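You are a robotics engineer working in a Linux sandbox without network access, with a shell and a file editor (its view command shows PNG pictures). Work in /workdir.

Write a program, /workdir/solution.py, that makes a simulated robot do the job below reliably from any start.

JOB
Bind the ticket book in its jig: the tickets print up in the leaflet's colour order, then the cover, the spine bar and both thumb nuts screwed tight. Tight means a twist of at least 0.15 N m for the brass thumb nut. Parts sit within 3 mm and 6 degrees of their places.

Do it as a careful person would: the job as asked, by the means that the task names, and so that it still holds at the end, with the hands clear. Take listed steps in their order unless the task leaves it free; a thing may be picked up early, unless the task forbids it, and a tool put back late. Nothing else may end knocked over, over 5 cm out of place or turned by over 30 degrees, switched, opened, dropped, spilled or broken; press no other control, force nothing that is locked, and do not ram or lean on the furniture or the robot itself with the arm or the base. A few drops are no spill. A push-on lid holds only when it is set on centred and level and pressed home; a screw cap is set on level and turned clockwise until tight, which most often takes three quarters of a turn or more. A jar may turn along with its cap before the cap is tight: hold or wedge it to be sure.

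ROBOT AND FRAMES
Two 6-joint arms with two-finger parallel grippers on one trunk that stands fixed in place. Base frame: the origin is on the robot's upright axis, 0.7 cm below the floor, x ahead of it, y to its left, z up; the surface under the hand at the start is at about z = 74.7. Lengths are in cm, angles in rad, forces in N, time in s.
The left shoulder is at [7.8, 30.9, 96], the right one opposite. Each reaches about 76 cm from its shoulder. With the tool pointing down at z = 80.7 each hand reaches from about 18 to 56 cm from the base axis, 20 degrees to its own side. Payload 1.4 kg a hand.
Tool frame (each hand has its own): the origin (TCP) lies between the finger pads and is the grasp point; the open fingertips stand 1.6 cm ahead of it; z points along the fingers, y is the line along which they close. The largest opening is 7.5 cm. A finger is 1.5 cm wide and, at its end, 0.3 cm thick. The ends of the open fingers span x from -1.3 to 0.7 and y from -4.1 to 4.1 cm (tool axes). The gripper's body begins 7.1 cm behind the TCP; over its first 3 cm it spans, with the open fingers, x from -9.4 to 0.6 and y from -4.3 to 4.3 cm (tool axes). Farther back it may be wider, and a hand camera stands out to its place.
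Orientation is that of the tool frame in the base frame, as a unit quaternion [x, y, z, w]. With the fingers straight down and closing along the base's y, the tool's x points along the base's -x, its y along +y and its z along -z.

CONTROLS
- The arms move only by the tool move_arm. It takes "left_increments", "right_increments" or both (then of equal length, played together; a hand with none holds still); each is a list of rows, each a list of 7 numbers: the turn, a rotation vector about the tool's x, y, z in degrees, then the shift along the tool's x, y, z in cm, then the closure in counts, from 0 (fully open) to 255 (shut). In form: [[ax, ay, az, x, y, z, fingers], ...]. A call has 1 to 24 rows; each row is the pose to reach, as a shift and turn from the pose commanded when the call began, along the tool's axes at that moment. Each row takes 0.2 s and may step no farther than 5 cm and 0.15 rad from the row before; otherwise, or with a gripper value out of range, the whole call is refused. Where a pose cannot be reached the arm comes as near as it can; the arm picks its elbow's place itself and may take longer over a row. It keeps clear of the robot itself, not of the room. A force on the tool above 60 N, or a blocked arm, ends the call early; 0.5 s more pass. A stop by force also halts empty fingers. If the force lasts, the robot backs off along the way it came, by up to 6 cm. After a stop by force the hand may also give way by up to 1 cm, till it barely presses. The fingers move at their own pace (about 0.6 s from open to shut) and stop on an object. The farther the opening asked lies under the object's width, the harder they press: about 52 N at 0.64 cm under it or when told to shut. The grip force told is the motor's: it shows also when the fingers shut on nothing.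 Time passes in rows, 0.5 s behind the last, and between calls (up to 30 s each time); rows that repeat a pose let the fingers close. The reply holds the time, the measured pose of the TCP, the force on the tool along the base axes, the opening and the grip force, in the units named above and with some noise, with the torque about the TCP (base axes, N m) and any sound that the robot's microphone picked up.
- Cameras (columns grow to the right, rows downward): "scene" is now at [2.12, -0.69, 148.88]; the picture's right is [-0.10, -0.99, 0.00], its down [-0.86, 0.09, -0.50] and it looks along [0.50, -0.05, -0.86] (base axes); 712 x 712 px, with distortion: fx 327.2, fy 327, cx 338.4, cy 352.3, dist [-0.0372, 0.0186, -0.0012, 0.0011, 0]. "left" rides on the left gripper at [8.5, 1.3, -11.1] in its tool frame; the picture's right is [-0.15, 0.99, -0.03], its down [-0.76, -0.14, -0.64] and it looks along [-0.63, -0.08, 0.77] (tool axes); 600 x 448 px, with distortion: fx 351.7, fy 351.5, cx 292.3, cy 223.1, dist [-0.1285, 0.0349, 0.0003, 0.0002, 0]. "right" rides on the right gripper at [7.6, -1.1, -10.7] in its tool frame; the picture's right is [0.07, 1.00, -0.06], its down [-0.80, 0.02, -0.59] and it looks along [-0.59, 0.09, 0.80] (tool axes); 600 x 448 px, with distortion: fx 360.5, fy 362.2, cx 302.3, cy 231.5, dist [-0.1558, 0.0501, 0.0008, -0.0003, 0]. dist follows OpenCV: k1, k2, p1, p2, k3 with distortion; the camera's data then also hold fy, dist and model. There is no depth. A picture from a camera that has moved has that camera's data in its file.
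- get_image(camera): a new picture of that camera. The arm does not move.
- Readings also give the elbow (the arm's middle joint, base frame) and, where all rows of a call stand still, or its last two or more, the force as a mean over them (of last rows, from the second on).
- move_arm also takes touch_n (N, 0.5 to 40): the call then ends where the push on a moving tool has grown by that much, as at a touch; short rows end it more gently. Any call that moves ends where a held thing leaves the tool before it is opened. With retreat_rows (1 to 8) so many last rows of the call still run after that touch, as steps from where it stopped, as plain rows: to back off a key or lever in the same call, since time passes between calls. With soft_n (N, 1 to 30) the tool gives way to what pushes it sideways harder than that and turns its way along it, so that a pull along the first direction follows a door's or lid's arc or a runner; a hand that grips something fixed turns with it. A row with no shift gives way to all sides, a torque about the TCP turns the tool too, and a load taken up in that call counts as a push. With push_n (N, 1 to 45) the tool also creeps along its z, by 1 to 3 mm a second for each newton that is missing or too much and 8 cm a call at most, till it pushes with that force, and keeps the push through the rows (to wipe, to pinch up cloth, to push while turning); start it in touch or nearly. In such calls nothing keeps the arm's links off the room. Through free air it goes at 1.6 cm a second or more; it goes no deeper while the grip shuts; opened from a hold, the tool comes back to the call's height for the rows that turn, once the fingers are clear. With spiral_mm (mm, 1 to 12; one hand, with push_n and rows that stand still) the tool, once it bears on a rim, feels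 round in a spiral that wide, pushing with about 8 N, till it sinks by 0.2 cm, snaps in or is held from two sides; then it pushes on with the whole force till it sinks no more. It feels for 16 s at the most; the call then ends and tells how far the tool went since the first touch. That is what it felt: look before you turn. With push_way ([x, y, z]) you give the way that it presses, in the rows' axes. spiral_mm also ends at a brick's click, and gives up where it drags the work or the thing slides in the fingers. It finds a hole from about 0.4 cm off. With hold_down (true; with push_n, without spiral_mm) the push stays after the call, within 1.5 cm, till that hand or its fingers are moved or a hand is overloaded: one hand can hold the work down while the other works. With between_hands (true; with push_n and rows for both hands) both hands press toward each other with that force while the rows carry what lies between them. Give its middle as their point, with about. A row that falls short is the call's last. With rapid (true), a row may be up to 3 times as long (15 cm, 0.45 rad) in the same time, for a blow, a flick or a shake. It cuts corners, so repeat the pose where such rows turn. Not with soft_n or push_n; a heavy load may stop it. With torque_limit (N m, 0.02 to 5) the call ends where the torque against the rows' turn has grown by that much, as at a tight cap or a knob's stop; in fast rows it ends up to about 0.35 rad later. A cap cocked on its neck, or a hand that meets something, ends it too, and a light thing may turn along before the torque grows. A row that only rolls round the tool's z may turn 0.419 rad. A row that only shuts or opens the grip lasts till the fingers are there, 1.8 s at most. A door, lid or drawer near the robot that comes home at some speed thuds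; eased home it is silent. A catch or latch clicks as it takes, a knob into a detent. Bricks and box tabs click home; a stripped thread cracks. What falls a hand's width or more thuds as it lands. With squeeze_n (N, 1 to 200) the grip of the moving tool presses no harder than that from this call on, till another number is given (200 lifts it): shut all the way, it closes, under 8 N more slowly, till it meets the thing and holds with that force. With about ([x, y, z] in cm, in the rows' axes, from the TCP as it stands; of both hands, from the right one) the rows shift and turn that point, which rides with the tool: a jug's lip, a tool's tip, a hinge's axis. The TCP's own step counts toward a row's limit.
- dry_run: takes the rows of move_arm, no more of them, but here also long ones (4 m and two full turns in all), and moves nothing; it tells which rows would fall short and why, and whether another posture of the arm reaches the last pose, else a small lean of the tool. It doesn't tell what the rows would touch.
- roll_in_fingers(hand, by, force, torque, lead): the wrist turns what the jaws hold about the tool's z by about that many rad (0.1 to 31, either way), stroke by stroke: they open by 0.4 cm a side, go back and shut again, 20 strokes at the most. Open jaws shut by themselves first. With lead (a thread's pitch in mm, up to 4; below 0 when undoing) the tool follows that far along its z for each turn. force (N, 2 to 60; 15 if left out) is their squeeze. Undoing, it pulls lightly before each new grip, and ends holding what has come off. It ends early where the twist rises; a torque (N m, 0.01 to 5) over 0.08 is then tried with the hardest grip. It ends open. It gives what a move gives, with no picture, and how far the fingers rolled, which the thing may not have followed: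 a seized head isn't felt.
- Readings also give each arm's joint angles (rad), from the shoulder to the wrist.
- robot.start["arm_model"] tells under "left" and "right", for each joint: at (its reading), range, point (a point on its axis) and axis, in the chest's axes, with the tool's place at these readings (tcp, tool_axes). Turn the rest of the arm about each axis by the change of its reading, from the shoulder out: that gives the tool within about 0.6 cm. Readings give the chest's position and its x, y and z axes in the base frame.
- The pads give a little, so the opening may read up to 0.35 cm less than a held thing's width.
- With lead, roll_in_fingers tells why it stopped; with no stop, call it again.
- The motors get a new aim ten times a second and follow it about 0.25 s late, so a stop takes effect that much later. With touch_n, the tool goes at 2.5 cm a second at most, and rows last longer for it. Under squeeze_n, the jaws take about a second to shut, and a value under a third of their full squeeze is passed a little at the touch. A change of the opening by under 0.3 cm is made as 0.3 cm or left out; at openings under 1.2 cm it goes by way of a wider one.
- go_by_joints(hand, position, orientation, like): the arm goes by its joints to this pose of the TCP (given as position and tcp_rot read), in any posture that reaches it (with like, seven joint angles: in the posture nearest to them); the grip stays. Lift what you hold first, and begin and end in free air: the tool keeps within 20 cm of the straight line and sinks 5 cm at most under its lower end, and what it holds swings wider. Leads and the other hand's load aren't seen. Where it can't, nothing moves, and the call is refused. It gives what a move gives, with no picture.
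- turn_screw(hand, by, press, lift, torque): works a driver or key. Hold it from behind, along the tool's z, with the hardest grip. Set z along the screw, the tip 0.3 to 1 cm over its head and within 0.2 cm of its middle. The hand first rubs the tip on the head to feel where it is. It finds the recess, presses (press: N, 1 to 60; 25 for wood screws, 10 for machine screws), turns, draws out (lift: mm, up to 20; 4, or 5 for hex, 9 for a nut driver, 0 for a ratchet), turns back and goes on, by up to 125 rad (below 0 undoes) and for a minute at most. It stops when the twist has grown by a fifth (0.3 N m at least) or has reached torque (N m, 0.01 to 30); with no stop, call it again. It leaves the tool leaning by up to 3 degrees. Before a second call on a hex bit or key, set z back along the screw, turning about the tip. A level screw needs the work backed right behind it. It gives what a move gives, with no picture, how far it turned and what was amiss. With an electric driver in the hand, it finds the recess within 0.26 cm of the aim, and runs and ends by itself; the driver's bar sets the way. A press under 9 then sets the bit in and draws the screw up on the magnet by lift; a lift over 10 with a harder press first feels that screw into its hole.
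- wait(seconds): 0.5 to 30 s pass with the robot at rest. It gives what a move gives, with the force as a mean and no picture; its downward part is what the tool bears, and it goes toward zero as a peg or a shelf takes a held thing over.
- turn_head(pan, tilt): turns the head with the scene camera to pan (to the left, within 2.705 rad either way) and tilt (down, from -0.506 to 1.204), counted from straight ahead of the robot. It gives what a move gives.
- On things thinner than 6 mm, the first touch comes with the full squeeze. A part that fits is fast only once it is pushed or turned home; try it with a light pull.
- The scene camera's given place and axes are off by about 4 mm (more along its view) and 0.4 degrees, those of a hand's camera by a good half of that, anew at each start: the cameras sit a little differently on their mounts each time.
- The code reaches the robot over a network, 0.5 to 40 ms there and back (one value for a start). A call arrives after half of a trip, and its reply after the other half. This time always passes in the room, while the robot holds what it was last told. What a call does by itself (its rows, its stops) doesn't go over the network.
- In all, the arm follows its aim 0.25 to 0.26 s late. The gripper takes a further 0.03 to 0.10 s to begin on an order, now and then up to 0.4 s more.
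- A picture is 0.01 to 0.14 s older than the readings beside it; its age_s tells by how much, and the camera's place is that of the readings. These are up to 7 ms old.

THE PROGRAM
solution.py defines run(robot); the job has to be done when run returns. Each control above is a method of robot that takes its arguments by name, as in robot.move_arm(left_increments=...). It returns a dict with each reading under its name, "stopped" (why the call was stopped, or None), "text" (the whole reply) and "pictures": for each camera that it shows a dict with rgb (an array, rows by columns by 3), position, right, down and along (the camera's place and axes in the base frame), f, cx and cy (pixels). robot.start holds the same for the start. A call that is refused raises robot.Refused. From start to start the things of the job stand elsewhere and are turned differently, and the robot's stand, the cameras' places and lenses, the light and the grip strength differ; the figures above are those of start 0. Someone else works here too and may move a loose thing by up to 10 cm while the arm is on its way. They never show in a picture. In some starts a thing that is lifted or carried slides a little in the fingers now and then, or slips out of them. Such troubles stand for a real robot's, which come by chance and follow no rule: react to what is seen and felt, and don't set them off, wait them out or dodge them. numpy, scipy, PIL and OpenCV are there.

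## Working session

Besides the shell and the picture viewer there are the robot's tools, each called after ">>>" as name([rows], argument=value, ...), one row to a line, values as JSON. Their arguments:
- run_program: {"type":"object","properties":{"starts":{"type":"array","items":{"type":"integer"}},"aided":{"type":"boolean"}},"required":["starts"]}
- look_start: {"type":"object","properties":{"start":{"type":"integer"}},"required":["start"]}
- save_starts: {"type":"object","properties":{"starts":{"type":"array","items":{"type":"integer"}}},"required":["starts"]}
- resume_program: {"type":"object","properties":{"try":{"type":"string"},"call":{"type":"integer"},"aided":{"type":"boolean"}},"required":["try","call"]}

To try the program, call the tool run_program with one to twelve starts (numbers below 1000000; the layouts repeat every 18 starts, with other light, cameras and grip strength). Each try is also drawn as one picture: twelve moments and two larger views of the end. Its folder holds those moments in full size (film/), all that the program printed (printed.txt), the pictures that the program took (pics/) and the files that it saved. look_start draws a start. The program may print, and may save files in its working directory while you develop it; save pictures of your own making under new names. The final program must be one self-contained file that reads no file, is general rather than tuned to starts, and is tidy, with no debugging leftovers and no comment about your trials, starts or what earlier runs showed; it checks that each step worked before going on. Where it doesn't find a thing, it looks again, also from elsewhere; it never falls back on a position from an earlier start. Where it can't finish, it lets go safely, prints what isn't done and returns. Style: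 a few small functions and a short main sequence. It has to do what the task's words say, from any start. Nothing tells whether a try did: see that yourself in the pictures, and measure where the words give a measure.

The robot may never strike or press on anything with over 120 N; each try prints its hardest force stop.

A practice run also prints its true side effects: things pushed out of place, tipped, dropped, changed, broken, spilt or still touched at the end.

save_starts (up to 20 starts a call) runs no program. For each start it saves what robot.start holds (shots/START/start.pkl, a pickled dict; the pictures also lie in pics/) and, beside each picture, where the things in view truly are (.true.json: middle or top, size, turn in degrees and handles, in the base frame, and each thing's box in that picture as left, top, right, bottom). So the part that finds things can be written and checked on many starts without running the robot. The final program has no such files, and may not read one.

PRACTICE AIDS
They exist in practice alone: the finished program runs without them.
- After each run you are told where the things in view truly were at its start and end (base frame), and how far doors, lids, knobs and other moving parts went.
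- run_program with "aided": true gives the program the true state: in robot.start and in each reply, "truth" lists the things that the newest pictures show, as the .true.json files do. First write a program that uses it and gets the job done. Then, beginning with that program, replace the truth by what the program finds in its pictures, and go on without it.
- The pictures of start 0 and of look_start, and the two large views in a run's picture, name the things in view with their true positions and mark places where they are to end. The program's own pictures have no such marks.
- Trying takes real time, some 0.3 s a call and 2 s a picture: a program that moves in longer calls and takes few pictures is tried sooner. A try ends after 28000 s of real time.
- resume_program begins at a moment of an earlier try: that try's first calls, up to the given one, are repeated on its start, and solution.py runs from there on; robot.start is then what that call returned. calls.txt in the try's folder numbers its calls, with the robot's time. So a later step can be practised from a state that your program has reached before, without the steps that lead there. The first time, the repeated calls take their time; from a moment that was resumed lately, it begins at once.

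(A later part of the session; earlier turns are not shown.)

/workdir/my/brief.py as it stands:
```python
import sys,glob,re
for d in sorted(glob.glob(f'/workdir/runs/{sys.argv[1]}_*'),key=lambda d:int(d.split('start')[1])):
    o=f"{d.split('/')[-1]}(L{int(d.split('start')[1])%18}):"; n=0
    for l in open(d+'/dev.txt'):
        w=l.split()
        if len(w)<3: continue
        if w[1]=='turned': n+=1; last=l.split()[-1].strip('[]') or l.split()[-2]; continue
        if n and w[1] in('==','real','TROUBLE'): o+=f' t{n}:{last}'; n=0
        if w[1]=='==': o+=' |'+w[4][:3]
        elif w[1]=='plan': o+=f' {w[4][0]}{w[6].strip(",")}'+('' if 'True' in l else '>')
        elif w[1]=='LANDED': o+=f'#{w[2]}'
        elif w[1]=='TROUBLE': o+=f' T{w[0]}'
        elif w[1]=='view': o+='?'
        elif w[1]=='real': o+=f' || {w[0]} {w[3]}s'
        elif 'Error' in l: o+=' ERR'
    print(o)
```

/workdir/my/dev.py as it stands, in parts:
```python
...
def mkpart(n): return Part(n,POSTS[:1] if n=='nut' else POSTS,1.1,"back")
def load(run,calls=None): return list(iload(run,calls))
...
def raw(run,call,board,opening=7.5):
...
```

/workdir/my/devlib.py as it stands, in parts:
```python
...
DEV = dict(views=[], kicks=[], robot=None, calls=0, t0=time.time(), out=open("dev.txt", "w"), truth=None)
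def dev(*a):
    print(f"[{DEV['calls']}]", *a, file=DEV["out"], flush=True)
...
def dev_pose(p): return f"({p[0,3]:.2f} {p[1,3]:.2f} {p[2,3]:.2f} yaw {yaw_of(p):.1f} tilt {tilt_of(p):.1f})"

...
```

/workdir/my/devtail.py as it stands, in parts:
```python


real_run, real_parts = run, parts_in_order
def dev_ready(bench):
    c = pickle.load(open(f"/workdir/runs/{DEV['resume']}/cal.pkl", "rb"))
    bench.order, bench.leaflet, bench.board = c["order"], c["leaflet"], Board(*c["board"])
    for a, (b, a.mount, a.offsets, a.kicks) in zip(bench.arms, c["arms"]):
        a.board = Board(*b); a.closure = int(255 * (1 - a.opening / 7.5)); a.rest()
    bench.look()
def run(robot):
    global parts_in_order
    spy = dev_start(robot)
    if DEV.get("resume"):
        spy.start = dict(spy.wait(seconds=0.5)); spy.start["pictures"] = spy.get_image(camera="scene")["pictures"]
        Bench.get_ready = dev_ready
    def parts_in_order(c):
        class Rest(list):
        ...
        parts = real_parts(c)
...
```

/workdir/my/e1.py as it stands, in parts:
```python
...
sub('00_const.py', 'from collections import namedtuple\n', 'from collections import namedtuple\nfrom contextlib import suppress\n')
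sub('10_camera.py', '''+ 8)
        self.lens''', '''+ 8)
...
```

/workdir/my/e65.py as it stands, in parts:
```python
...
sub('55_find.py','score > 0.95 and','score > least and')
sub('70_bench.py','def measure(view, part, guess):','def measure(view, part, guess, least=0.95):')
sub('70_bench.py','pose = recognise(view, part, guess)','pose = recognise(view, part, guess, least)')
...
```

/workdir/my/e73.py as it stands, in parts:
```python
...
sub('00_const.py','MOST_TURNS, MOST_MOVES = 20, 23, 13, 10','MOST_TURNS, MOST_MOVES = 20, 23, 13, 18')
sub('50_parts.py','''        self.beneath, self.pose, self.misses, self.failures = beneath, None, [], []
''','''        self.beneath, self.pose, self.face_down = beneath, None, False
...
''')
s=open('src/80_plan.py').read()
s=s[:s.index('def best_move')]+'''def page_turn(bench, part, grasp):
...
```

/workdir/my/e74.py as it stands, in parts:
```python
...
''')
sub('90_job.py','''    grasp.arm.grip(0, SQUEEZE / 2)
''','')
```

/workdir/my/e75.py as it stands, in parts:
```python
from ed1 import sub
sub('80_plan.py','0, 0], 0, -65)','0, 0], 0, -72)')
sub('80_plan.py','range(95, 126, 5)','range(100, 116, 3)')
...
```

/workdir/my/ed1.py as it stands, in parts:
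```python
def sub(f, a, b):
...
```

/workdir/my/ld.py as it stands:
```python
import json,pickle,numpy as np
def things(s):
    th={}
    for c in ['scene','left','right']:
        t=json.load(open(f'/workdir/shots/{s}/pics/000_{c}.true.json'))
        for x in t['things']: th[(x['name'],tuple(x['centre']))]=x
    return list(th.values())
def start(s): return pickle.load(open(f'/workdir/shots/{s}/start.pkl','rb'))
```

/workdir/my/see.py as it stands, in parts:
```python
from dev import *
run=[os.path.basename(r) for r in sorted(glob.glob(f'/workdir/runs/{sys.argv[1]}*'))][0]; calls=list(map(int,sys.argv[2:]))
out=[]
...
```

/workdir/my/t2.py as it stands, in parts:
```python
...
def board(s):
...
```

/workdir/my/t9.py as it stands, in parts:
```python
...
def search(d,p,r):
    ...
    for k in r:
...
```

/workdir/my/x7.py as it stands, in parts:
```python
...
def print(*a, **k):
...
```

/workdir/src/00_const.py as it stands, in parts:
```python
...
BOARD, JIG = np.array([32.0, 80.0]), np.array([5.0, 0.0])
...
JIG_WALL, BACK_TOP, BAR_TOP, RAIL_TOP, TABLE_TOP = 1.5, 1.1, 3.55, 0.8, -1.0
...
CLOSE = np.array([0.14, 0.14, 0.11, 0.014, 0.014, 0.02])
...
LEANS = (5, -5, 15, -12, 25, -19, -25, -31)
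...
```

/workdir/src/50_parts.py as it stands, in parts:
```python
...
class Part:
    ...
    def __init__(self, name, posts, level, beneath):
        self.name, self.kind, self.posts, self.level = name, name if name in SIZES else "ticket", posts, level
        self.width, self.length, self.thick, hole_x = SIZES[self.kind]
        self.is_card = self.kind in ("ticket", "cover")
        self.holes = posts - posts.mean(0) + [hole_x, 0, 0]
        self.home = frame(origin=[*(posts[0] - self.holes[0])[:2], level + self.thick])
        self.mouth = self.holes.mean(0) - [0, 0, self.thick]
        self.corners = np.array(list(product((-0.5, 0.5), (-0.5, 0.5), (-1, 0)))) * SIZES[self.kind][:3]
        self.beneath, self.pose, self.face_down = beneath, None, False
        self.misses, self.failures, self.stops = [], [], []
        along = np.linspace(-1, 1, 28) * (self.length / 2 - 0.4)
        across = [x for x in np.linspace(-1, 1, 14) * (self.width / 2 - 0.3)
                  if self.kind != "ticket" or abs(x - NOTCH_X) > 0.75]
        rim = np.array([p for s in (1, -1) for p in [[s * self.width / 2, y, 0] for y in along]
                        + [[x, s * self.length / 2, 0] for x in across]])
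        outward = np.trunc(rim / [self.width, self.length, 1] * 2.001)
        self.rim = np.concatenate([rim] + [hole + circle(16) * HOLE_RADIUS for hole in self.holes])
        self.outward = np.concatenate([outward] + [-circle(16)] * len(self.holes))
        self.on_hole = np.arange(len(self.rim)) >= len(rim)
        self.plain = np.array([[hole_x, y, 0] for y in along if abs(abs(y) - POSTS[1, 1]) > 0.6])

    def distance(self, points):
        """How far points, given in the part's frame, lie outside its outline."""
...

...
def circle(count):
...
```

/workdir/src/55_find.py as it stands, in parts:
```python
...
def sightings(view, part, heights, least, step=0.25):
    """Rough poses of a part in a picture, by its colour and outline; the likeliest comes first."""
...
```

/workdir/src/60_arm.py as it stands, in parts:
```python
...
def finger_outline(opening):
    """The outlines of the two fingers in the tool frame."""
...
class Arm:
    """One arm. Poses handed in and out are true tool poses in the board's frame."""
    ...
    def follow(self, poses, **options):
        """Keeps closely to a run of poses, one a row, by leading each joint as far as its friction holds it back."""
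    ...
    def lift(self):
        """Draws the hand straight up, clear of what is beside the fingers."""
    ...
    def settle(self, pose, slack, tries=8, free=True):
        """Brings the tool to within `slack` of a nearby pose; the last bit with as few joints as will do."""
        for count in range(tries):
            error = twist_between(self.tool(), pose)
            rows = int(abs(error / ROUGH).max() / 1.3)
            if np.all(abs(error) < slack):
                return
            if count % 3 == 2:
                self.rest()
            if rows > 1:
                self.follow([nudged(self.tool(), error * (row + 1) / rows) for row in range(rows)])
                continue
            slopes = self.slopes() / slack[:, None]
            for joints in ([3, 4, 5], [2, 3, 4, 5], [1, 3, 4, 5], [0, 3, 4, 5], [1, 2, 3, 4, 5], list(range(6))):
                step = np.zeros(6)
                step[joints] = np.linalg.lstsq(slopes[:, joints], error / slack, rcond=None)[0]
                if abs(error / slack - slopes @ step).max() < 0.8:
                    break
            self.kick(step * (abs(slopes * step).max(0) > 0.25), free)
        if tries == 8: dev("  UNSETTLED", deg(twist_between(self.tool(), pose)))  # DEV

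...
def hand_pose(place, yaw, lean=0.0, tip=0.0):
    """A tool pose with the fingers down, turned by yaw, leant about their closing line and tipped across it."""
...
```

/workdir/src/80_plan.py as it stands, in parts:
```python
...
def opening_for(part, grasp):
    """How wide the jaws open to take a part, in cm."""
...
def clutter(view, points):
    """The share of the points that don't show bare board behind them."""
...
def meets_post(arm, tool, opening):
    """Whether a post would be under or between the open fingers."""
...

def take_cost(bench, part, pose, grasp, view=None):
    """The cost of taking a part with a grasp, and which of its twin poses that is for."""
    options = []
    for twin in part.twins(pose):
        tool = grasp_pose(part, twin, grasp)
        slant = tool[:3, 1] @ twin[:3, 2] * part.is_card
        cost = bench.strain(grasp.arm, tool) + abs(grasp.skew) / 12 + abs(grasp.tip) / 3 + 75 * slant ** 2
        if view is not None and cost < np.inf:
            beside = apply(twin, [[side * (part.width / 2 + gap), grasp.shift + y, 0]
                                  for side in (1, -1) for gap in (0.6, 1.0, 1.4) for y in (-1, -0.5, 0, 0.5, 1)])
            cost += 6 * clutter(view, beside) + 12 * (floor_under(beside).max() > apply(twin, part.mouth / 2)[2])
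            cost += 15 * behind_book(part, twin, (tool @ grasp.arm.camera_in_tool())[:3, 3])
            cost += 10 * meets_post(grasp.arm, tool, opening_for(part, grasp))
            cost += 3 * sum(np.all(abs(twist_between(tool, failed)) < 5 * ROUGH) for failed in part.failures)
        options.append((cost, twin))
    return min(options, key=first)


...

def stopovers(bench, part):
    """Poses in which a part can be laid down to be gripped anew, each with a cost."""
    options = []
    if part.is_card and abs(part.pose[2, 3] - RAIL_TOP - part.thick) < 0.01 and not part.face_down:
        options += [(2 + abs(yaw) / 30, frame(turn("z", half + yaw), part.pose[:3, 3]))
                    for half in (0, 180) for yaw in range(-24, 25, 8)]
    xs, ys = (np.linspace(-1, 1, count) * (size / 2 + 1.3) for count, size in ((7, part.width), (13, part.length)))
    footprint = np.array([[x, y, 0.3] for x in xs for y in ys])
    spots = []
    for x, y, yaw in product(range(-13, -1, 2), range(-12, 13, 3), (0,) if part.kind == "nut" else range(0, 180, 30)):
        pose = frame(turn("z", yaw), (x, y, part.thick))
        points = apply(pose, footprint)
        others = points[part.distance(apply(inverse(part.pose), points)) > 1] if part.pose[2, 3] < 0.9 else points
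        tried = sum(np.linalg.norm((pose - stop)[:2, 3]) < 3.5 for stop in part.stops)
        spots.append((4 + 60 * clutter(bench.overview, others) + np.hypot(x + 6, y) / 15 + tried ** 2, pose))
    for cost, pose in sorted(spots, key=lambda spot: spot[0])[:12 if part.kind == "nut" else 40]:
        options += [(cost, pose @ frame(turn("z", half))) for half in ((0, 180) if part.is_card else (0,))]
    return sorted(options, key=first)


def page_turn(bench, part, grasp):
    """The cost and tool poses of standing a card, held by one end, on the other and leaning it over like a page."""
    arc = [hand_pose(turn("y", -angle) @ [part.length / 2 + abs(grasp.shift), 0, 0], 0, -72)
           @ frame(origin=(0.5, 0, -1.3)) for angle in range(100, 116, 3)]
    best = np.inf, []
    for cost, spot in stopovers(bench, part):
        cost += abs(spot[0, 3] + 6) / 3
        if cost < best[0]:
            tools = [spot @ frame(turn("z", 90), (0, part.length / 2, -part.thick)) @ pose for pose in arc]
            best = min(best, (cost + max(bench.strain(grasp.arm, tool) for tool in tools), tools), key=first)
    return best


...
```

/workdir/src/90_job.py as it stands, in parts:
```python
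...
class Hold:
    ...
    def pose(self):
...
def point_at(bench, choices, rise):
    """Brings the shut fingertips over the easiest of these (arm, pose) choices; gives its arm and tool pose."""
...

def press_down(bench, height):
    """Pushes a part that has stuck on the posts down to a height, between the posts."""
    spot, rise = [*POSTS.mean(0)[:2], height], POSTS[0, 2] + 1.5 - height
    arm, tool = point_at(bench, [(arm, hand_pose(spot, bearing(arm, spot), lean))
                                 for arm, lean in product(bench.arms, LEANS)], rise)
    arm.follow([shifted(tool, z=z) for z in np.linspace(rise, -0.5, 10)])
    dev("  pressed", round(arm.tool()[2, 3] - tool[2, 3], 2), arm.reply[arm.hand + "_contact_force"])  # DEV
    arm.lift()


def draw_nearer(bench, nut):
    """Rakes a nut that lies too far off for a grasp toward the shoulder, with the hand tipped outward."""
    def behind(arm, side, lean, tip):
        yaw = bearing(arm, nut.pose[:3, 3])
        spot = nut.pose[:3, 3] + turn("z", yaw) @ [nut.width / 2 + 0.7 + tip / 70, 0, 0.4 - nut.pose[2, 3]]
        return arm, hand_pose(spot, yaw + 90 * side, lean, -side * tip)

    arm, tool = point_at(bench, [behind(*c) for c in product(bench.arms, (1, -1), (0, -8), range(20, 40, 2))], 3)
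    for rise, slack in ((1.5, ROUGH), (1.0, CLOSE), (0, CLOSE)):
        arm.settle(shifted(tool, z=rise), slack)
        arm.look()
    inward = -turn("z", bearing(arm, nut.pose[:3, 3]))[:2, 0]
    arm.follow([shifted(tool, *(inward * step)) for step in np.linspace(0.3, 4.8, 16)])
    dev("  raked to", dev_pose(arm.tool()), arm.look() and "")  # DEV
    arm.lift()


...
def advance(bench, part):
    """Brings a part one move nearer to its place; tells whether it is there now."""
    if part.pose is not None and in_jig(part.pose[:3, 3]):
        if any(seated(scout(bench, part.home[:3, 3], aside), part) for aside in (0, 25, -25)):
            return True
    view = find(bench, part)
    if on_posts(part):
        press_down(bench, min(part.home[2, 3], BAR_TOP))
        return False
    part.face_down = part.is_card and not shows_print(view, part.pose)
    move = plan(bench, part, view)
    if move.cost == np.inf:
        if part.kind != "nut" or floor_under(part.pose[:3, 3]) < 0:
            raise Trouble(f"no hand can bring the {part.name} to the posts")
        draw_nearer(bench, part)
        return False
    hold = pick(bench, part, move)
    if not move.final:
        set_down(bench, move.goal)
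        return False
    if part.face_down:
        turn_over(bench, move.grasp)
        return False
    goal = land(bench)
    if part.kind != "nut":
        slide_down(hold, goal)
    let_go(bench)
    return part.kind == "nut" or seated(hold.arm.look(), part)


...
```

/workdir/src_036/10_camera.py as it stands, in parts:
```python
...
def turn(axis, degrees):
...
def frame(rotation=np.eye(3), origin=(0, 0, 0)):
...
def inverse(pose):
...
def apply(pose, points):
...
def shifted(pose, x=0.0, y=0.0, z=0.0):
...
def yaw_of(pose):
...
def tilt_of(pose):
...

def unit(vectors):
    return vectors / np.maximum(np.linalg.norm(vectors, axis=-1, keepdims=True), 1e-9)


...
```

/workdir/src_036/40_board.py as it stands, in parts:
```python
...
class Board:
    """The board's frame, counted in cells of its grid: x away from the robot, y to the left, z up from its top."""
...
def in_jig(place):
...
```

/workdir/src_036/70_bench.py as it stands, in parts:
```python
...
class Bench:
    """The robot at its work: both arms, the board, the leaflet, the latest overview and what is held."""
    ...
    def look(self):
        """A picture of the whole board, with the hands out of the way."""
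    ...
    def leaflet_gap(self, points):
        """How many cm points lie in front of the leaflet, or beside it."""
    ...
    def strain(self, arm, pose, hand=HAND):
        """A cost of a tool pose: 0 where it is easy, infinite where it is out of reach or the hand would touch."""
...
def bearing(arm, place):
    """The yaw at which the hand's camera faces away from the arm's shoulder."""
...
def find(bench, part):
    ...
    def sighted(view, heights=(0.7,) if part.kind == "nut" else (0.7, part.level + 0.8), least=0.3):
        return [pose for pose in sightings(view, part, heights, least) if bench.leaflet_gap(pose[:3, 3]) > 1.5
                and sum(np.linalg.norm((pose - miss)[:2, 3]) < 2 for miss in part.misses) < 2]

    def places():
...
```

```bash
cd /workdir; python3 my/brief.py 040 | sed 's/np.float64//g'; for s in 66 55 56 60 62 64; do echo S$s $(grep -h "TROUBLE\|Error" runs/040_start$s/dev.txt | grep -v "TROUBLE drop" | sed 's/the held thing.*//; s/TROUBLE//' | cut -c1-70); done
```

```text
040_start55(L1): |red r5 T[76] r5> r5#0 |ora r5 T[191] r25> T[238] r5?#0 |yel l32 r29 r5 T[386] r5#0 |gre r5 T[458] r5> r5#0 |blu l-12 T[598] l-5 T[642] l-12 T[1084] r5 T[1464] r5 T[1840] r5 T[2269] r5 T[2659] r5 T[3048] r5 T[3388] r5 T[3757] r5 T[4114] r5#16 |pur l-5> T[4523] T[4604] T[4662] T[4723] T[4782] T[4845] T[4912] T[4972] T[5034] ERR ERR || [5034] 10277s
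040_start56(L2): |red r-25 T[70] r-19> l5#0 |ora l-5 T[195] l5> l5#0 |yel l32 l29 l5#0 |gre r-25 T[436] r-25#0 |blu r-25 T[527] r-25#0 |pur l5 T[628] l5#0 |pin l5 T[712] l5> l5#0 |cov l32 l29 T[875] l29 l5#0 |bar r-31 T[1015] r-31#0 |nut r-19? T[1139] r-19 t2:0.06 T[1282] l-19#0 t2:0.08 |nut l5 T[1436] l5 T[1484] l-5 T[1522] T[1812] l5 T[1850] l-5 T[1890] T[2144] l15#0 t1:0.12 || [2205] 5589s
040_start60(L6): |red l15 T[71] l5#0 |ora l15 T[163] l15#0 |yel r29 l29 T[305] l29 T[316] l29 T[354] l5> r29 l15#0 |gre r5> l15 T[577] l15> T[623] r-31> T[645] l-31> l15#0 |blu l15 T[764] l5> T[813] l15#0 |pur r-5> l15 T[953] l25 T[998] l5#0 |pin l15 T[1111] l5#0 |cov r32 l29 l-19#0 |bar l-25 T[1346] l-25#0 |nut r-31 T[1497] r-31#0 t1:0.07 |nut r-38> l-19 T[1623] l-19#0 t1:0.12 || [1683] 3751s
040_start62(L8): |red l-12 T[70] l5> T[107] l15> T[145] l-5> T[169] l5> T[202] l-12 T[227] l-12 T[259] l-25 T[295] T[418] l-25 T[452] l-25 T[493] T[617] l-5 T[652] l-12 T[689] T[816] l5> T[851] l15> T[887]?? T[1018] || [1020] 1772s
040_start64(L10): |red l5 T[73] l25> l5 T[148] l5#0 |ora l5 T[236] l5> l5#0 |yel l29 T[343] l29 T[346] l29 T[349] l29 T[352] l29 T[355] l29 T[358] l29 T[361] l29 T[364] l29 T[367] l29 T[370] l29 T[373] l29 T[376] l29 T[379] l29 T[382] l29 T[385] l29 T[388] l29 T[391] l29 T[394] || [396] 640s
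040_start66(L12): |red r-31 T[69] l5> T[108] r15> l15> l5#0 |ora l5 T[285] l15> T[314] l15> l5#0 |yel l29 T[411] l29 T[415] l29 T[419] l29 T[423] l29 T[427] l29 T[431] l29 T[435] l29 T[439] l29 T[443] l29 T[447] l29 T[451] l29 T[455] l29 T[459] l29 T[463] l29 T[467] l29 T[471] l29 T[475] l29 T[479] || [481] 769s
S66 [108] the red isn't between the fingers [314] the orange doesn't lie as it did [411] no hand can bring the yellow to the posts [415] no hand can bring the yellow to the posts [419] no hand can bring the yellow to the posts [423] no hand can bring the yellow to the posts [427] no hand can bring the yellow to the posts [431] no hand can bring the yellow to the posts [435] no hand can bring the yellow to the posts [439] no hand can bring the yellow to the posts [443] no hand can bring the yellow to the posts [447] no hand can bring the yellow to the posts [451] no hand can bring the yellow to the posts [455] no hand can bring the yellow to the posts [459] no hand can bring the yellow to the posts [463] no hand can bring the yellow to the posts [467] no hand can bring the yellow to the posts [471] no hand can bring the yellow to the posts [475] no hand can bring the yellow to the posts [479] no hand can bring the yellow to the posts
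S55 [238] the orange isn't between the fingers [386] the yellow doesn't lie as it did [642] the blue isn't between the fingers [1084] the blue doesn't go onto the posts [1464] the blue doesn't go onto the posts [1840] the blue doesn't go onto the posts [2269] the blue doesn't go onto the posts [2659] the blue doesn't go onto the posts [3048] the blue doesn't go onto the posts [3388] the blue doesn't go onto the posts [3757] the blue doesn't go onto the posts [4114] the blue doesn't go onto the posts [4523] the purple isn't between the fingers [4604] the purple is nowhere to be seen [4662] the purple is nowhere to be seen [4723] the purple is nowhere to be seen [4782] the purple is nowhere to be seen [4845] the purple is nowhere to be seen [4912] the purple is nowhere to be seen [4972] the purple is nowhere to be seen [5034] the purple is nowhere to be seen if DEV["troubles"] >= DEV.get("most", 6): raise SystemError("dev s SystemError: dev stop: troubles
S56 [875] stopped in row 11 (left hand): [1282] the nut has come down beside the posts [1484] the nut isn't between the fingers [1522] the nut isn't between the fingers [1812] the nut is nowhere to be seen [1850] the nut isn't between the fingers [1890] the nut isn't between the fingers [2144] the nut is nowhere to be seen
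S60 [305] stopped in row 13 (left hand): [316] the yellow doesn't lie as it did [354] the yellow isn't between the fingers [623] the green isn't between the fingers [645] stopped in row 4 (right hand): [813] the blue isn't between the fingers [953] stopped in row 4 (left hand):
S62 [107] the red doesn't lie as it did [145] stopped in row 3 (left hand): [169] the red doesn't lie as it did [202] the red isn't between the fingers [227] the red doesn't lie as it did [259] the red isn't between the fingers [295] the red isn't between the fingers [418] the red is nowhere to be seen [452] the red isn't between the fingers [493] the red isn't between the fingers [617] the red is nowhere to be seen [652] the red isn't between the fingers [689] the red isn't between the fingers [816] the red is nowhere to be seen [851] the red isn't between the fingers [887] the red isn't between the fingers [1018] the red is nowhere to be seen
S64 [148] the red isn't between the fingers [343] no hand can bring the yellow to the posts [346] no hand can bring the yellow to the posts [349] no hand can bring the yellow to the posts [352] no hand can bring the yellow to the posts [355] no hand can bring the yellow to the posts [358] no hand can bring the yellow to the posts [361] no hand can bring the yellow to the posts [364] no hand can bring the yellow to the posts [367] no hand can bring the yellow to the posts [370] no hand can bring the yellow to the posts [373] no hand can bring the yellow to the posts [376] no hand can bring the yellow to the posts [379] no hand can bring the yellow to the posts [382] no hand can bring the yellow to the posts [385] no hand can bring the yellow to the posts [388] no hand can bring the yellow to the posts [391] no hand can bring the yellow to the posts [394] no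 hand can bring the yellow to the posts
```

```bash
cd /workdir; cat > my/ctx.py <<'EOF'
# usage: ctx.py RUNGLOB pattern : the plan + gripped lines before each matching trouble
import sys,glob,re
for d in sorted(glob.glob(f'/workdir/runs/{sys.argv[1]}*')):
    last={}
    for l in open(d+'/dev.txt'):
        w=l.split()
        if len(w)<2: continue
        if w[1]=='plan': last={}
        last[w[1]]=re.sub(r'np.float64|[(),]| tilt 0.0','',' '.join(w[2:])).replace('[ ','[')
        if w[1]=='TROUBLE' and re.search(sys.argv[2],l): print(d[-2:],w[0],last.get('plan','').split(' to ')[0],'|',last.get('gripped',''),'|U' if 'UNSETTLED' in last else '')
EOF
python3 my/ctx.py 040 "between|row [1-5] "
```

```text
55 [238] orange 12.9 right -90 25 0 0 -10 from 10.55 -4.15 1.10 yaw -1.9 tilt 17.7 | 0.0 [-0.06 -0.01 0.43 0.76 0.03 -0.08] |U
55 [642] blue 3.8 left -90 -5 1.6 0 0 from 5.78 17.56 1.30 yaw -2.8 tilt 0.8 | 0.34 [3.2 -0.19 1.95 0.03 -7.42 0.28] 
55 [4523] purple 5.9 left 90 -5 -1.6 0 0 from 3.64 -1.14 2.05 yaw 178.6 tilt 0.5 | 3.53 [-0.09 0.05 0.62 0.45 -0.88 -0.37] |U
56 [1484] nut 1.1 left 90 5 0 0 0 from 6.20 8.26 1.00 yaw -170.0 | 1.14 [0.05 0. 1.27 0.4 -0.48 -0.12] |U
56 [1522] nut 1.4 left 90 -5 0 0 0 from 6.02 8.29 1.00 yaw 170.0 | 0.0 [0.32 -0.2 1.31 -0.08 -1.14 -0.13] |U
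56 [1850] nut 1.8 left 90 5 0 0 0 from 6.08 8.27 1.00 yaw -20.0 | 0.0 [0.46 -0.13 1.27 -0.92 -1.2 0.04] |U
56 [1890] nut 2.0 left 90 -5 0 0 0 from 6.12 8.25 1.00 yaw -170.0 | 0.0 [0.01 -0.22 0.99 -0.19 -0.3 0.12] |U
60 [354] yellow-DOWN 7.1 left -90 29 -4.5 0 0 from -2.77 -0.09 0.20 yaw 171.7 | 0.0 [0.64 -0.49 1.35 -2.81 -1.68 -0.23] |U
60 [623] green 11.4 left 90 15 -2.5 0 -10 from -0.10 -5.39 1.33 yaw -12.7 tilt 20.6 | 2.55 [0.39 -0.39 1.33 -1.26 -0.87 0.47] |U
60 [645] green 12.9 right 90 -31 -2.5 0 -10 from -0.25 -5.41 1.29 yaw -12.8 tilt 20.0 | 4.97 [0.04 0. 0.07 -0.36 -0.24 -0.36] 
60 [813] blue 9.7 left 90 5 0 0 0 from 2.84 17.31 0.89 yaw -10.2 tilt 9.1 | 0.0 [0.53 -0.17 1. -0.71 -1.52 -0.14] |U
60 [953] purple 0.6 left 90 15 0 0 0 from -7.01 -0.11 0.20 yaw 150.1 | 5.08 [-0.03 0.07 0.22 -0.59 -0.88 -0.56] |U
62 [145] red 11.1 left -90 15 0 0 0 from 10.43 14.22 0.93 yaw -7.4 tilt 11.7 | 4.88 [-0.16 0.33 0.17 0.26 -0.51 -0.46] |U
62 [202] red 11.0 left -90 5 -1.6 0 0 from 10.72 14.22 0.88 yaw -7.9 tilt 11.0 | 0.1 [0.27 -0.02 0.99 0.06 -0.73 0. ] |U
62 [259] red 7.9 left -90 -12 -1.6 0 0 from 12.32 13.84 0.62 yaw 0.1 tilt 8.1 | 0.0 [0.1 0.1 1.03 -0.18 -0.24 0.27] |U
62 [295] red 8.8 left -90 -25 0 0 0 from 13.02 13.67 0.55 yaw 1.6 tilt 5.9 | 0.0 [0.2 -0.17 0.84 -0.33 -0.54 -0.03] |U
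62 [452] red 9.5 left -90 -25 -1.6 0 0 from 13.03 13.66 0.56 yaw 1.7 tilt 6.0 | 0.1 [0.12 -0.17 0.96 -0.45 -0.26 0.24] |U
62 [493] red 9.4 left -90 -25 1.6 0 0 from 13.06 13.65 0.54 yaw 1.4 tilt 5.5 | 0.0 [0.17 -0.23 0.8 -0.55 -0.41 0.11] |U
62 [652] red 11.2 left -90 -5 1.6 0 0 from 12.74 13.36 0.57 yaw 0.1 tilt 7.0 | 0.01 [0.38 -0.11 0.88 -0.27 -0.93 -0.08] |U
62 [689] red 11.6 left -90 -12 -1.6 0 0 from 12.75 13.37 0.57 yaw 0.1 tilt 7.1 | 0.0 [0.2 0.07 0.65 -0.24 -0.55 0.29] |U
62 [851] red 12.4 left 90 5 0 0 0 from 12.44 13.25 0.65 yaw -0.2 tilt 9.3 | 0.04 [0.09 -0.22 0.98 -0.56 -0.4 -0.14] |U
62 [887] red 12.5 left 90 15 0 0 0 from 12.81 13.14 0.54 yaw 0.0 tilt 6.7 | 0.01 [0.31 -0.12 0.89 -0.55 -0.73 -0.01] |U
64 [148] red 3.3 left -90 5 0 0 0 from -10.90 12.13 0.20 yaw 179.9 | 0.0 [0.19 -0.14 0.6 -2.02 1.5 0.38] |U
66 [108] red 14.1 left -90 5 -1.6 0 0 from 6.59 -5.69 3.52 yaw 3.5 tilt 22.9 | 0.67 [-2.1 0.47 0.7 0.98 4.17 0.06] 
```

```bash
cd /workdir/my; cat >> dev.py <<'EOF'
def mkbench(run,call=None):
    c=pickle.load(open(f'/workdir/runs/{run}/cal.pkl','rb')); b=Bench.__new__(Bench); b.order,b.leaflet,b.board=c['order'],c['leaflet'],Board(*c['board']); b.arms=[]
    for h,s,(bv,m,o,k) in zip(('left','right'),(1,-1),c['arms']):
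        a=Arm.__new__(Arm); a.hand,a.side,a.board,a.mount,a.offsets,a.residue=h,s,Board(*bv),m,o,np.zeros(6); b.arms.append(a)
    n=sorted(int(os.path.basename(f).split('_')[0]) for f in glob.glob(f'/workdir/runs/{run}/pics/*scene.json'))
    b.overview=raw(run,max(k for k in n if k<=(call or 60)),b.board); return b
EOF
cat > t57.py <<'EOF'
from dev import *
import re
for run in ('040_start64','040_start66','040_start55','035_start47'):
    b=mkbench(run,345); p=mkpart('yellow'); p.pose=frame(origin=(7,15,1))
    S=stopovers(b,p); print(run,b.board.values,'spots',sorted({(int(s[0,3]),int(s[1,3]),int(round(yaw_of(s)))%180) for c,s in S})[:12],round(S[-1][0],1))
    for lean in (-72,-66):
      arc=[hand_pose(turn("y",-a)@[10.4,0,0],0,lean)@frame(origin=(0.5,0,-1.3)) for a in (100,115)]
      for arm in b.arms:
        print(lean,arm.hand,[(x,[yaw for yaw in range(-180,180,30) if max(b.strain(arm,frame(turn('z',yaw),(x,0,0.2))@frame(turn("z",90),(0,5.9,-.2))@t) for t in arc)<np.inf]) for x in (-11,-7,-3)])
Z=[];G=[]
for f in glob.glob('/workdir/runs/03[0-5]_*/dev.txt'):
    L=open(f).read().split('\n')
    for l in L:
        m=re.search(r'plan (\w+) .* from \(\S+ \S+ (\S+) yaw \S+ tilt (\S+)\) to',l)
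        if m and m[1] not in('bar','nut') and float(m[2]) not in(1,1.05,.2,.25): Z.append((float(m[2]),float(m[3])))
        m=re.search(r'gripped (\S+) \[(.*)\]',l)
        if m and float(m[1])>1 and float(m[2].split()[2])>0.2: G.append((float(m[1]),float(m[2].split()[2])))
print(Z,G)
EOF
python3 t57.py
```

```text
040_start64 [39.88 13.78 75.    5.88  0.93] spots [(-11, -12, 0), (-11, -9, 0), (-11, -6, 0), (-11, -3, 0), (-11, -3, 30), (-11, 0, 0), (-11, 3, 0), (-11, 6, 0), (-11, 6, 150), (-11, 9, 0), (-11, 9, 30), (-11, 9, 150)] 19.3
-72 left [(-11, []), (-7, []), (-3, [])]
-72 right [(-11, []), (-7, []), (-3, [])]
-66 left [(-11, [-180]), (-7, [-180, -150, -120, -90, -60]), (-3, [-180, -150, -120, -90, -60])]
-66 right [(-11, [-30, 0, 30]), (-7, [-120, -90, -60, -30, 0, 30]), (-3, [-120, -90, -60, -30, 0, 30])]
040_start66 [40.23 12.46 75.    4.11  0.95] spots [(-13, 12, 30), (-11, 3, 0), (-11, 3, 150), (-11, 6, 0), (-11, 6, 30), (-11, 6, 150), (-11, 9, 0), (-11, 9, 30), (-11, 9, 150), (-11, 12, 0), (-11, 12, 30), (-9, 3, 30)] 19.1
-72 left [(-11, []), (-7, []), (-3, [])]
-72 right [(-11, []), (-7, []), (-3, [])]
-66 left [(-11, [-180]), (-7, [-180, -150, -120, -90, -60]), (-3, [-180, -150, -120, -90, -60])]
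-66 right [(-11, [-30, 0, 30]), (-7, [-90, -60, -30, 0, 30]), (-3, [-120, -90, -60, -30, 0, 30])]
040_start55 [37.37 -4.49 75.   -5.79  0.98] spots [(-11, -6, 0), (-11, -3, 0), (-11, 0, 0), (-11, 3, 0), (-9, -6, 150), (-9, -3, 0), (-9, -3, 30), (-9, -3, 150), (-9, 0, 0), (-9, 0, 30), (-9, 0, 150), (-9, 3, 0)] 6.3
-72 left [(-11, [-180, -150, 150]), (-7, [-180, -150, -120, -90, -60]), (-3, [-180, -150, -120, -90, -60])]
-72 right [(-11, [-30, 0, 30]), (-7, [-90, -60, -30, 0]), (-3, [-120, -90, -60, -30, 0])]
-66 left [(-11, [-180, -150, 150]), (-7, [-180, -150, -120, -90, -60]), (-3, [-180, -150, -120, -90, -60])]
-66 right [(-11, [-30, 0, 30]), (-7, [-90, -60, -30, 0]), (-3, [-120, -90, -60, -30, 0])]
035_start47 [ 49.23 -11.22  75.    -4.7    0.97] spots [(-11, 0, 0), (-11, 3, 0), (-9, -3, 30), (-9, -3, 150), (-9, 0, 0), (-9, 0, 30), (-9, 0, 60), (-9, 0, 120), (-9, 0, 150), (-9, 3, 0), (-9, 3, 30), (-9, 3, 60)] 7.8
-72 left [(-11, [-180, -150, -120, -90, -60, 150]), (-7, [-180, -150, -120, -90, -60]), (-3, [-180, -150, -120, -90, -60])]
-72 right [(-11, [-120, -90, -60, -30, 0]), (-7, [-120, -90, -60, -30, 0]), (-3, [-120, -90, -60, -30, 0])]
-66 left [(-11, [-180, -150, -120, -90, -60, 150]), (-7, [-180, -150, -120, -90, -60]), (-3, [-180, -150, -120, -90, -60])]
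-66 right [(-11, [-120, -90, -60, -30, 0]), (-7, [-120, -90, -60, -30, 0]), (-3, [-120, -90, -60, -30, 0])]
[(0.97, 1.1), (1.03, 0.8), (0.8, 5.9), (2.3, 0.0)] [(1.63, 0.68), (1.66, 0.23), (1.49, 0.34), (1.6, 0.58)]
```

```bash
cd /workdir; cat > my/e76.py <<'EOF'
from ed1 import sub
sub('80_plan.py','0, 0], 0, -72)','0, 0], 0, -70)')
sub('80_plan.py','range(100, 116, 3)','range(100, 113, 3)')
sub('50_parts.py','self.misses, self.failures, self.stops = [], [], []','self.misses, self.failures, self.stops, self.slides = [], [], [], []')
sub('10_camera.py','''def unit(vectors):''','''def count_near(pose, others, radius=2.0):
    return sum(np.linalg.norm((pose - other)[:2, 3]) < radius for other in others)


def unit(vectors):''')
sub('70_bench.py','''        return [pose for pose in sightings(view, part, heights, least) if bench.leaflet_gap(pose[:3, 3]) > 1.5
                and sum(np.linalg.norm((pose - miss)[:2, 3]) < 2 for miss in part.misses) < 2]
''','''        return [pose for pose in sightings(view, part, heights, least)
                if bench.leaflet_gap(pose[:3, 3]) > 1.5 and count_near(pose, part.misses) < 2]
''')
s=open('src/80_plan.py').read()
a=s.index('    xs, ys = (np.linspace(-1, 1, count)'); b=s.index('    for cost, pose in sorted(spots')
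s=s[:a]+'''    poses = [frame(turn("z", yaw), (x, y, part.thick)) for x, y, yaw
             in product(range(-13, -1, 2), range(-12, 13, 3), (0,) if part.kind == "nut" else range(0, 180, 30))]
    spots = [(4 + crowding(bench, part, pose) + count_near(pose, part.stops, 3.5) ** 2, pose) for pose in poses]
'''+s[b:]
open('src/80_plan.py','w').write(s)
sub('80_plan.py','key=lambda spot: spot[0])','key=first)')
sub('80_plan.py','''def stopovers(bench, part):''','''def crowding(bench, part, pose):
    """A cost of a place for a part: it grows with the other things there and with the way from the free middle."""
    xs, ys = (np.linspace(-1, 1, count) * (size / 2 + 1.3) for count, size in ((7, part.width), (13, part.length)))
    points = apply(pose, list(product(xs, ys, [0.3])))
    others = points[part.distance(apply(inverse(part.pose), points)) > 1] if part.pose[2, 3] < 0.9 else points
    return 60 * clutter(bench.overview, others) + np.hypot(pose[0, 3] + 6, pose[1, 3]) / 15


def stopovers(bench, part):''')
sub('80_plan.py','''def take_cost(''','''def meets_wall(arm, tool, opening):
    """Whether an open finger would come down on one of the jig's end walls."""
    points = apply(tool, np.concatenate([outline[2:7] for outline in finger_outline(opening)]) / arm.board.cell)
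    x, y = abs(points[:, :2] - JIG).T
    return np.any((x < 4.1) & (3.7 < y) & (y < 7.5) & ((x > 2.4) | (y > 5.7)) & (points[:, 2] < JIG_WALL + 0.2))


def take_cost(''')
sub('80_plan.py','''            cost += 10 * meets_post(grasp.arm, tool, opening_for(part, grasp))
''','''            cost += 10 * sum(meets(grasp.arm, tool, opening_for(part, grasp)) for meets in (meets_post, meets_wall))
''')
sub('90_job.py','''def press_down(bench, height):''','''def ways_to_touch(bench, spot):
    return [(arm, hand_pose(spot, bearing(arm, spot), lean)) for arm, lean in product(bench.arms, LEANS)]


def press_down(bench, height):''')
sub('90_job.py','''point_at(bench, [(arm, hand_pose(spot, bearing(arm, spot), lean))
                                 for arm, lean in product(bench.arms, LEANS)], rise)''','''point_at(bench, ways_to_touch(bench, spot), rise)''')
sub('90_job.py','''def draw_nearer(bench, nut):''','''def hemmed_in(part):
    """Whether the fingers have missed the part where it lies, or it lies on another card, and no slide was tried."""
    on_card = (part.is_card and tilt_of(part.pose) < 4 and not in_jig(part.pose[:3, 3])
               and 0.14 < part.pose[2, 3] - part.thick - RAIL_TOP < 0.45)
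    return count_near(part.pose, part.misses) + on_card > count_near(part.pose, part.slides)


def slide_clear(bench, part):
    """Slides a part to a freer place, with the shut fingertips on its top."""
    part.slides.append(part.pose)
    bench.look()
    way = min(4.5 * circle(12), key=lambda shift: crowding(bench, part, shifted(part.pose, *shift)))
    arm, tool = point_at(bench, ways_to_touch(bench, part.pose[:3, 3]), 3)
    arm.settle(shifted(tool, z=0.5), CLOSE)
    arm.follow([shifted(tool, *(share * way[:2]), -0.8 - 0.6 * share) for share in np.linspace(-0.2, 1, 18).clip(0)])
    dev("SLIDE", part.name, dev_pose(part.pose), way, arm.tool()[:3, 3] - tool[:3, 3], arm.reply[arm.hand + "_contact_force"])  # DEV
    arm.lift()


def draw_nearer(bench, nut):''')
sub('90_job.py','''    part.face_down = part.is_card and''','''    if hemmed_in(part):
        slide_clear(bench, part)
        return False
    part.face_down = part.is_card and''')
EOF
PYTHONPATH=my python3 my/e76.py; my/final.sh; sed -n 1,30p my/devlib.py | cut -c1-170
```

```text
1806 solution.py

import pickle, time, re
np.set_printoptions(precision=2, suppress=True, linewidth=200)
DEV = dict(views=[], kicks=[], robot=None, calls=0, t0=time.time(), out=open("dev.txt", "w"), truth=None)
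def dev(*a):
    print(f"[{DEV['calls']}]", *a, file=DEV["out"], flush=True)
def dev_kick(arm, step, push, moved):
    DEV["kicks"].append((arm.hand, step, push, moved, arm.q))
def dev_view(arm, view, expected):
    tw = twist_between(expected, view.pose)
    if not view.placed: dev("  view NOT placed", getattr(view, "debug", {}).get("frac"))
    view.call = DEV["calls"]; view.surprise = tw
    DEV["views"].append(dict(call=DEV["calls"], hand=arm.hand, pic=DEV["pic"], pose=view.pose, placed=view.placed, mount=arm.mount, opening=arm.opening,
                             board=arm.board.values, tool=arm.tool(), q=arm.q, offsets=arm.offsets, truth=DEV["truth"], colour=view.board_colour, marks=[]))
def dev_mark(part, pose):
    if DEV["views"]: DEV["views"][-1]["marks"].append((part.name, pose))
def deg(tw): return np.r_[tw[:3], np.degrees(tw[3:])]
class Spy:
    def __init__(s, robot):
        s.r = robot; s.start = robot.start; s.Refused = robot.Refused; DEV["truth"] = robot.start.get("truth")
    def __getattr__(s, name):
        def call(**k):
            r = getattr(s.r, name)(**k); DEV["calls"] += 1
            if r.get("truth"): DEV["truth"] = r["truth"]
            if name == "get_image": DEV["pic"] = {a: b for a, b in r["pictures"][k["camera"]].items() if a != "rgb"}
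            odd = [l for l in r.get("text", "").split("\n") if l.strip() and not re.match(r"(left|right)[_ ]|time:|chest|head pan|truth", l)]
            if odd and name != "get_image" and not r.get("stopped"): dev("  TEXT", name, " / ".join(odd)[:300])
            if DEV.get("trace") and name != "get_image":
                DEV.setdefault("traces", []).append((DEV["calls"], name, k, {a: b for a, b in r.items() if a != "pictures"}))
            return r
```

```bash
cd /workdir; ls; ls my | tail -80; wc -l src/*; cat my/exp.sh; cat my/final.sh
```

```text
__pycache__
dev.txt
my
pics
runs
shots
solution.py
src
src_025
src_033
src_036
start0
e75.py
e76.py
ed1.py
exp.sh
final.sh
final_033.py
final_036.py
fit_new.pkl
fit_old.pkl
fitset.pkl
kin.py
last.sh
ld.py
m.png
m66.png
mon.py
mont.py
plot.py
see.py
src_before_ctx5
sum.sh
t1.py
t10.py
t11.py
t12.py
t13.py
t14.py
t15.py
t16.py
t17.py
t18.py
t19.py
t2.py
t20.py
t21.py
t22.py
t23.py
t3.py
t30.py
t31.py
t32.py
t33.py
t34.py
t35.py
t36.py
t37.py
t4.py
t40.py
t41.py
t42.py
t43.py
t44.py
t45.py
t46.py
t47.py
t48.py
t5.py
t50.py
t51.py
t52.py
t53.pkl
t53.py
t54.py
t55.py
t56.py
t57.py
t6.py
t7.py
t8.py
t9.py
track.py
tru.py
v008.pkl
x1.py
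x2.py
x3.py
x4.py
x5.py
x6.py
x7.py
   56 src/00_const.py
  125 src/10_camera.py
  124 src/20_grid.py
   43 src/30_kin.py
   57 src/40_board.py
  144 src/50_parts.py
  201 src/55_find.py
  300 src/60_arm.py
  140 src/70_bench.py
  206 src/80_plan.py
  450 src/90_job.py
 1846 total
#!/bin/bash
# usage: exp.sh ["resume='018_start0',first=9,count=1"] [extra.py]
cd /workdir; { cat src/*.py my/devlib.py my/devtail.py; echo "DEV.update($1)"; [ -n "$2" ] && cat $2; } > solution.py; python3 -m py_compile solution.py
#!/bin/bash
cd /workdir; cat src/*.py | grep -v '# DEV$' > solution.py; python3 -m py_compile solution.py; wc -l solution.py; awk 'length>120' solution.py
```

```bash
cd /workdir; cat my/devlib.py; cat my/x7.py
```

```text
import pickle, time, re
np.set_printoptions(precision=2, suppress=True, linewidth=200)
DEV = dict(views=[], kicks=[], robot=None, calls=0, t0=time.time(), out=open("dev.txt", "w"), truth=None)
def dev(*a):
    print(f"[{DEV['calls']}]", *a, file=DEV["out"], flush=True)
def dev_kick(arm, step, push, moved):
    DEV["kicks"].append((arm.hand, step, push, moved, arm.q))
def dev_view(arm, view, expected):
    tw = twist_between(expected, view.pose)
    if not view.placed: dev("  view NOT placed", getattr(view, "debug", {}).get("frac"))
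    view.call = DEV["calls"]; view.surprise = tw
    DEV["views"].append(dict(call=DEV["calls"], hand=arm.hand, pic=DEV["pic"], pose=view.pose, placed=view.placed, mount=arm.mount, opening=arm.opening,
                             board=arm.board.values, tool=arm.tool(), q=arm.q, offsets=arm.offsets, truth=DEV["truth"], colour=view.board_colour, marks=[]))
def dev_mark(part, pose):
    if DEV["views"]: DEV["views"][-1]["marks"].append((part.name, pose))
def deg(tw): return np.r_[tw[:3], np.degrees(tw[3:])]
class Spy:
    def __init__(s, robot):
        s.r = robot; s.start = robot.start; s.Refused = robot.Refused; DEV["truth"] = robot.start.get("truth")
    def __getattr__(s, name):
        def call(**k):
            r = getattr(s.r, name)(**k); DEV["calls"] += 1
            if r.get("truth"): DEV["truth"] = r["truth"]
            if name == "get_image": DEV["pic"] = {a: b for a, b in r["pictures"][k["camera"]].items() if a != "rgb"}
            odd = [l for l in r.get("text", "").split("\n") if l.strip() and not re.match(r"(left|right)[_ ]|time:|chest|head pan|truth", l)]
            if odd and name != "get_image" and not r.get("stopped"): dev("  TEXT", name, " / ".join(odd)[:300])
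            if DEV.get("trace") and name != "get_image":
                DEV.setdefault("traces", []).append((DEV["calls"], name, k, {a: b for a, b in r.items() if a != "pictures"}))
            return r
        return call
def truth_of(board, name):
    out = []
    for x in DEV["truth"] or []:
        n = x["name"].split()
        if (n[0] if "gift" in n else n[-1]) == name:
            P = frame(turn("z", x["yaw"] + 90), x["centre"]); out.append((DEV["true_board"].from_base(P), x))
    return out
def dev_start(robot):
    b = [x for x in robot.start.get("truth") or [] if "project" in x["name"]]
    if b:
        b = b[0]; sc = b["size"][0] / 80
        DEV["true_board"] = Board(*b["centre"][:2], b["foot_top_z"][0] + sc, b["yaw"] + 90, sc); dev("true board", DEV["true_board"].values, sc)
    return Spy(robot)
def dev_end():
    dev("real time", round(time.time() - DEV["t0"]), "cpu", round(time.process_time()))
    pickle.dump(dict(views=DEV["views"], kicks=DEV["kicks"], traces=DEV.get("traces")), open("log.pkl", "wb"))
def dev_pose(p): return f"({p[0,3]:.2f} {p[1,3]:.2f} {p[2,3]:.2f} yaw {yaw_of(p):.1f} tilt {tilt_of(p):.1f})"

def dev_step(bench, part):
    DEV.setdefault("steps", []).append(DEV["calls"])
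    dev("== STEP", len(DEV["steps"]) - 1 + DEV.get("first", 0), part.name, "t", bench.arms[0].reply.get("time"), bench.arms[1].reply.get("time"), "real", round(time.time() - DEV["t0"]))
    pickle.dump(dict(order=bench.order, leaflet=bench.leaflet, board=bench.board.values,
                     arms=[(a.board.values, a.mount, a.offsets, a.kicks) for a in bench.arms]), open("cal.pkl", "wb"))
    if len(DEV["steps"]) > DEV.get("count", 99): raise SystemError("dev stop")

def dev_trouble(trouble):
    dev("TROUBLE", trouble); DEV["troubles"] = DEV.get("troubles", 0) + 1
    if DEV["troubles"] >= DEV.get("most", 6): raise SystemError("dev stop: troubles")

_land, _plan = land, plan
def plan(bench, part, view):
    if part.name in DEV.get("flip", ()) and not part.face_down and not getattr(part, "was_down", 0): dev("forcing"); part.face_down = True
    elif part.face_down: part.was_down = True
    return _plan(bench, part, view)
def land(bench):
    part = bench.hold.part
    if part.name not in DEV.get("flip", ()) and not getattr(part, "dropped", 0):
        part.dropped = 1
        hold = bench.hold; arm = hold.arm
        rng = np.random.default_rng(int(abs(arm.q[0]) * 1e6))
        _, goal = finish(bench, part, arm, hold.held)
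        real, rows = arm.robot.move_arm, []
        arm.play = lambda path, **o: rows.extend(path)
        arm.travel(hold.tool_for(goal, 1.6)); del arm.play
        left = [int(len(rows) * rng.uniform(0.55, 1.0)) - 1]
        dev("DROP at row", left[0], "of", len(rows))
        wide = 160 if not part.is_card else 20
        class R:
            def __getattr__(s, n): return getattr(bench.robot, n)
            def move_arm(s, **k):
                for row in k[arm.hand + "_increments"]:
                    left[0] -= 1
                    if left[0] < 0: row[6] = arm.closure = wide
                return real(**k)
        arm.robot = R()
        try: arm.travel(hold.tool_for(goal, 1.6))
        finally: arm.robot = bench.robot
        raise Trouble("drop")
    return _land(bench)
def screw(bench, nut, twist=0): pass
_print = print
def print(*a, **k):
    if k: _print(*a, **k)
```

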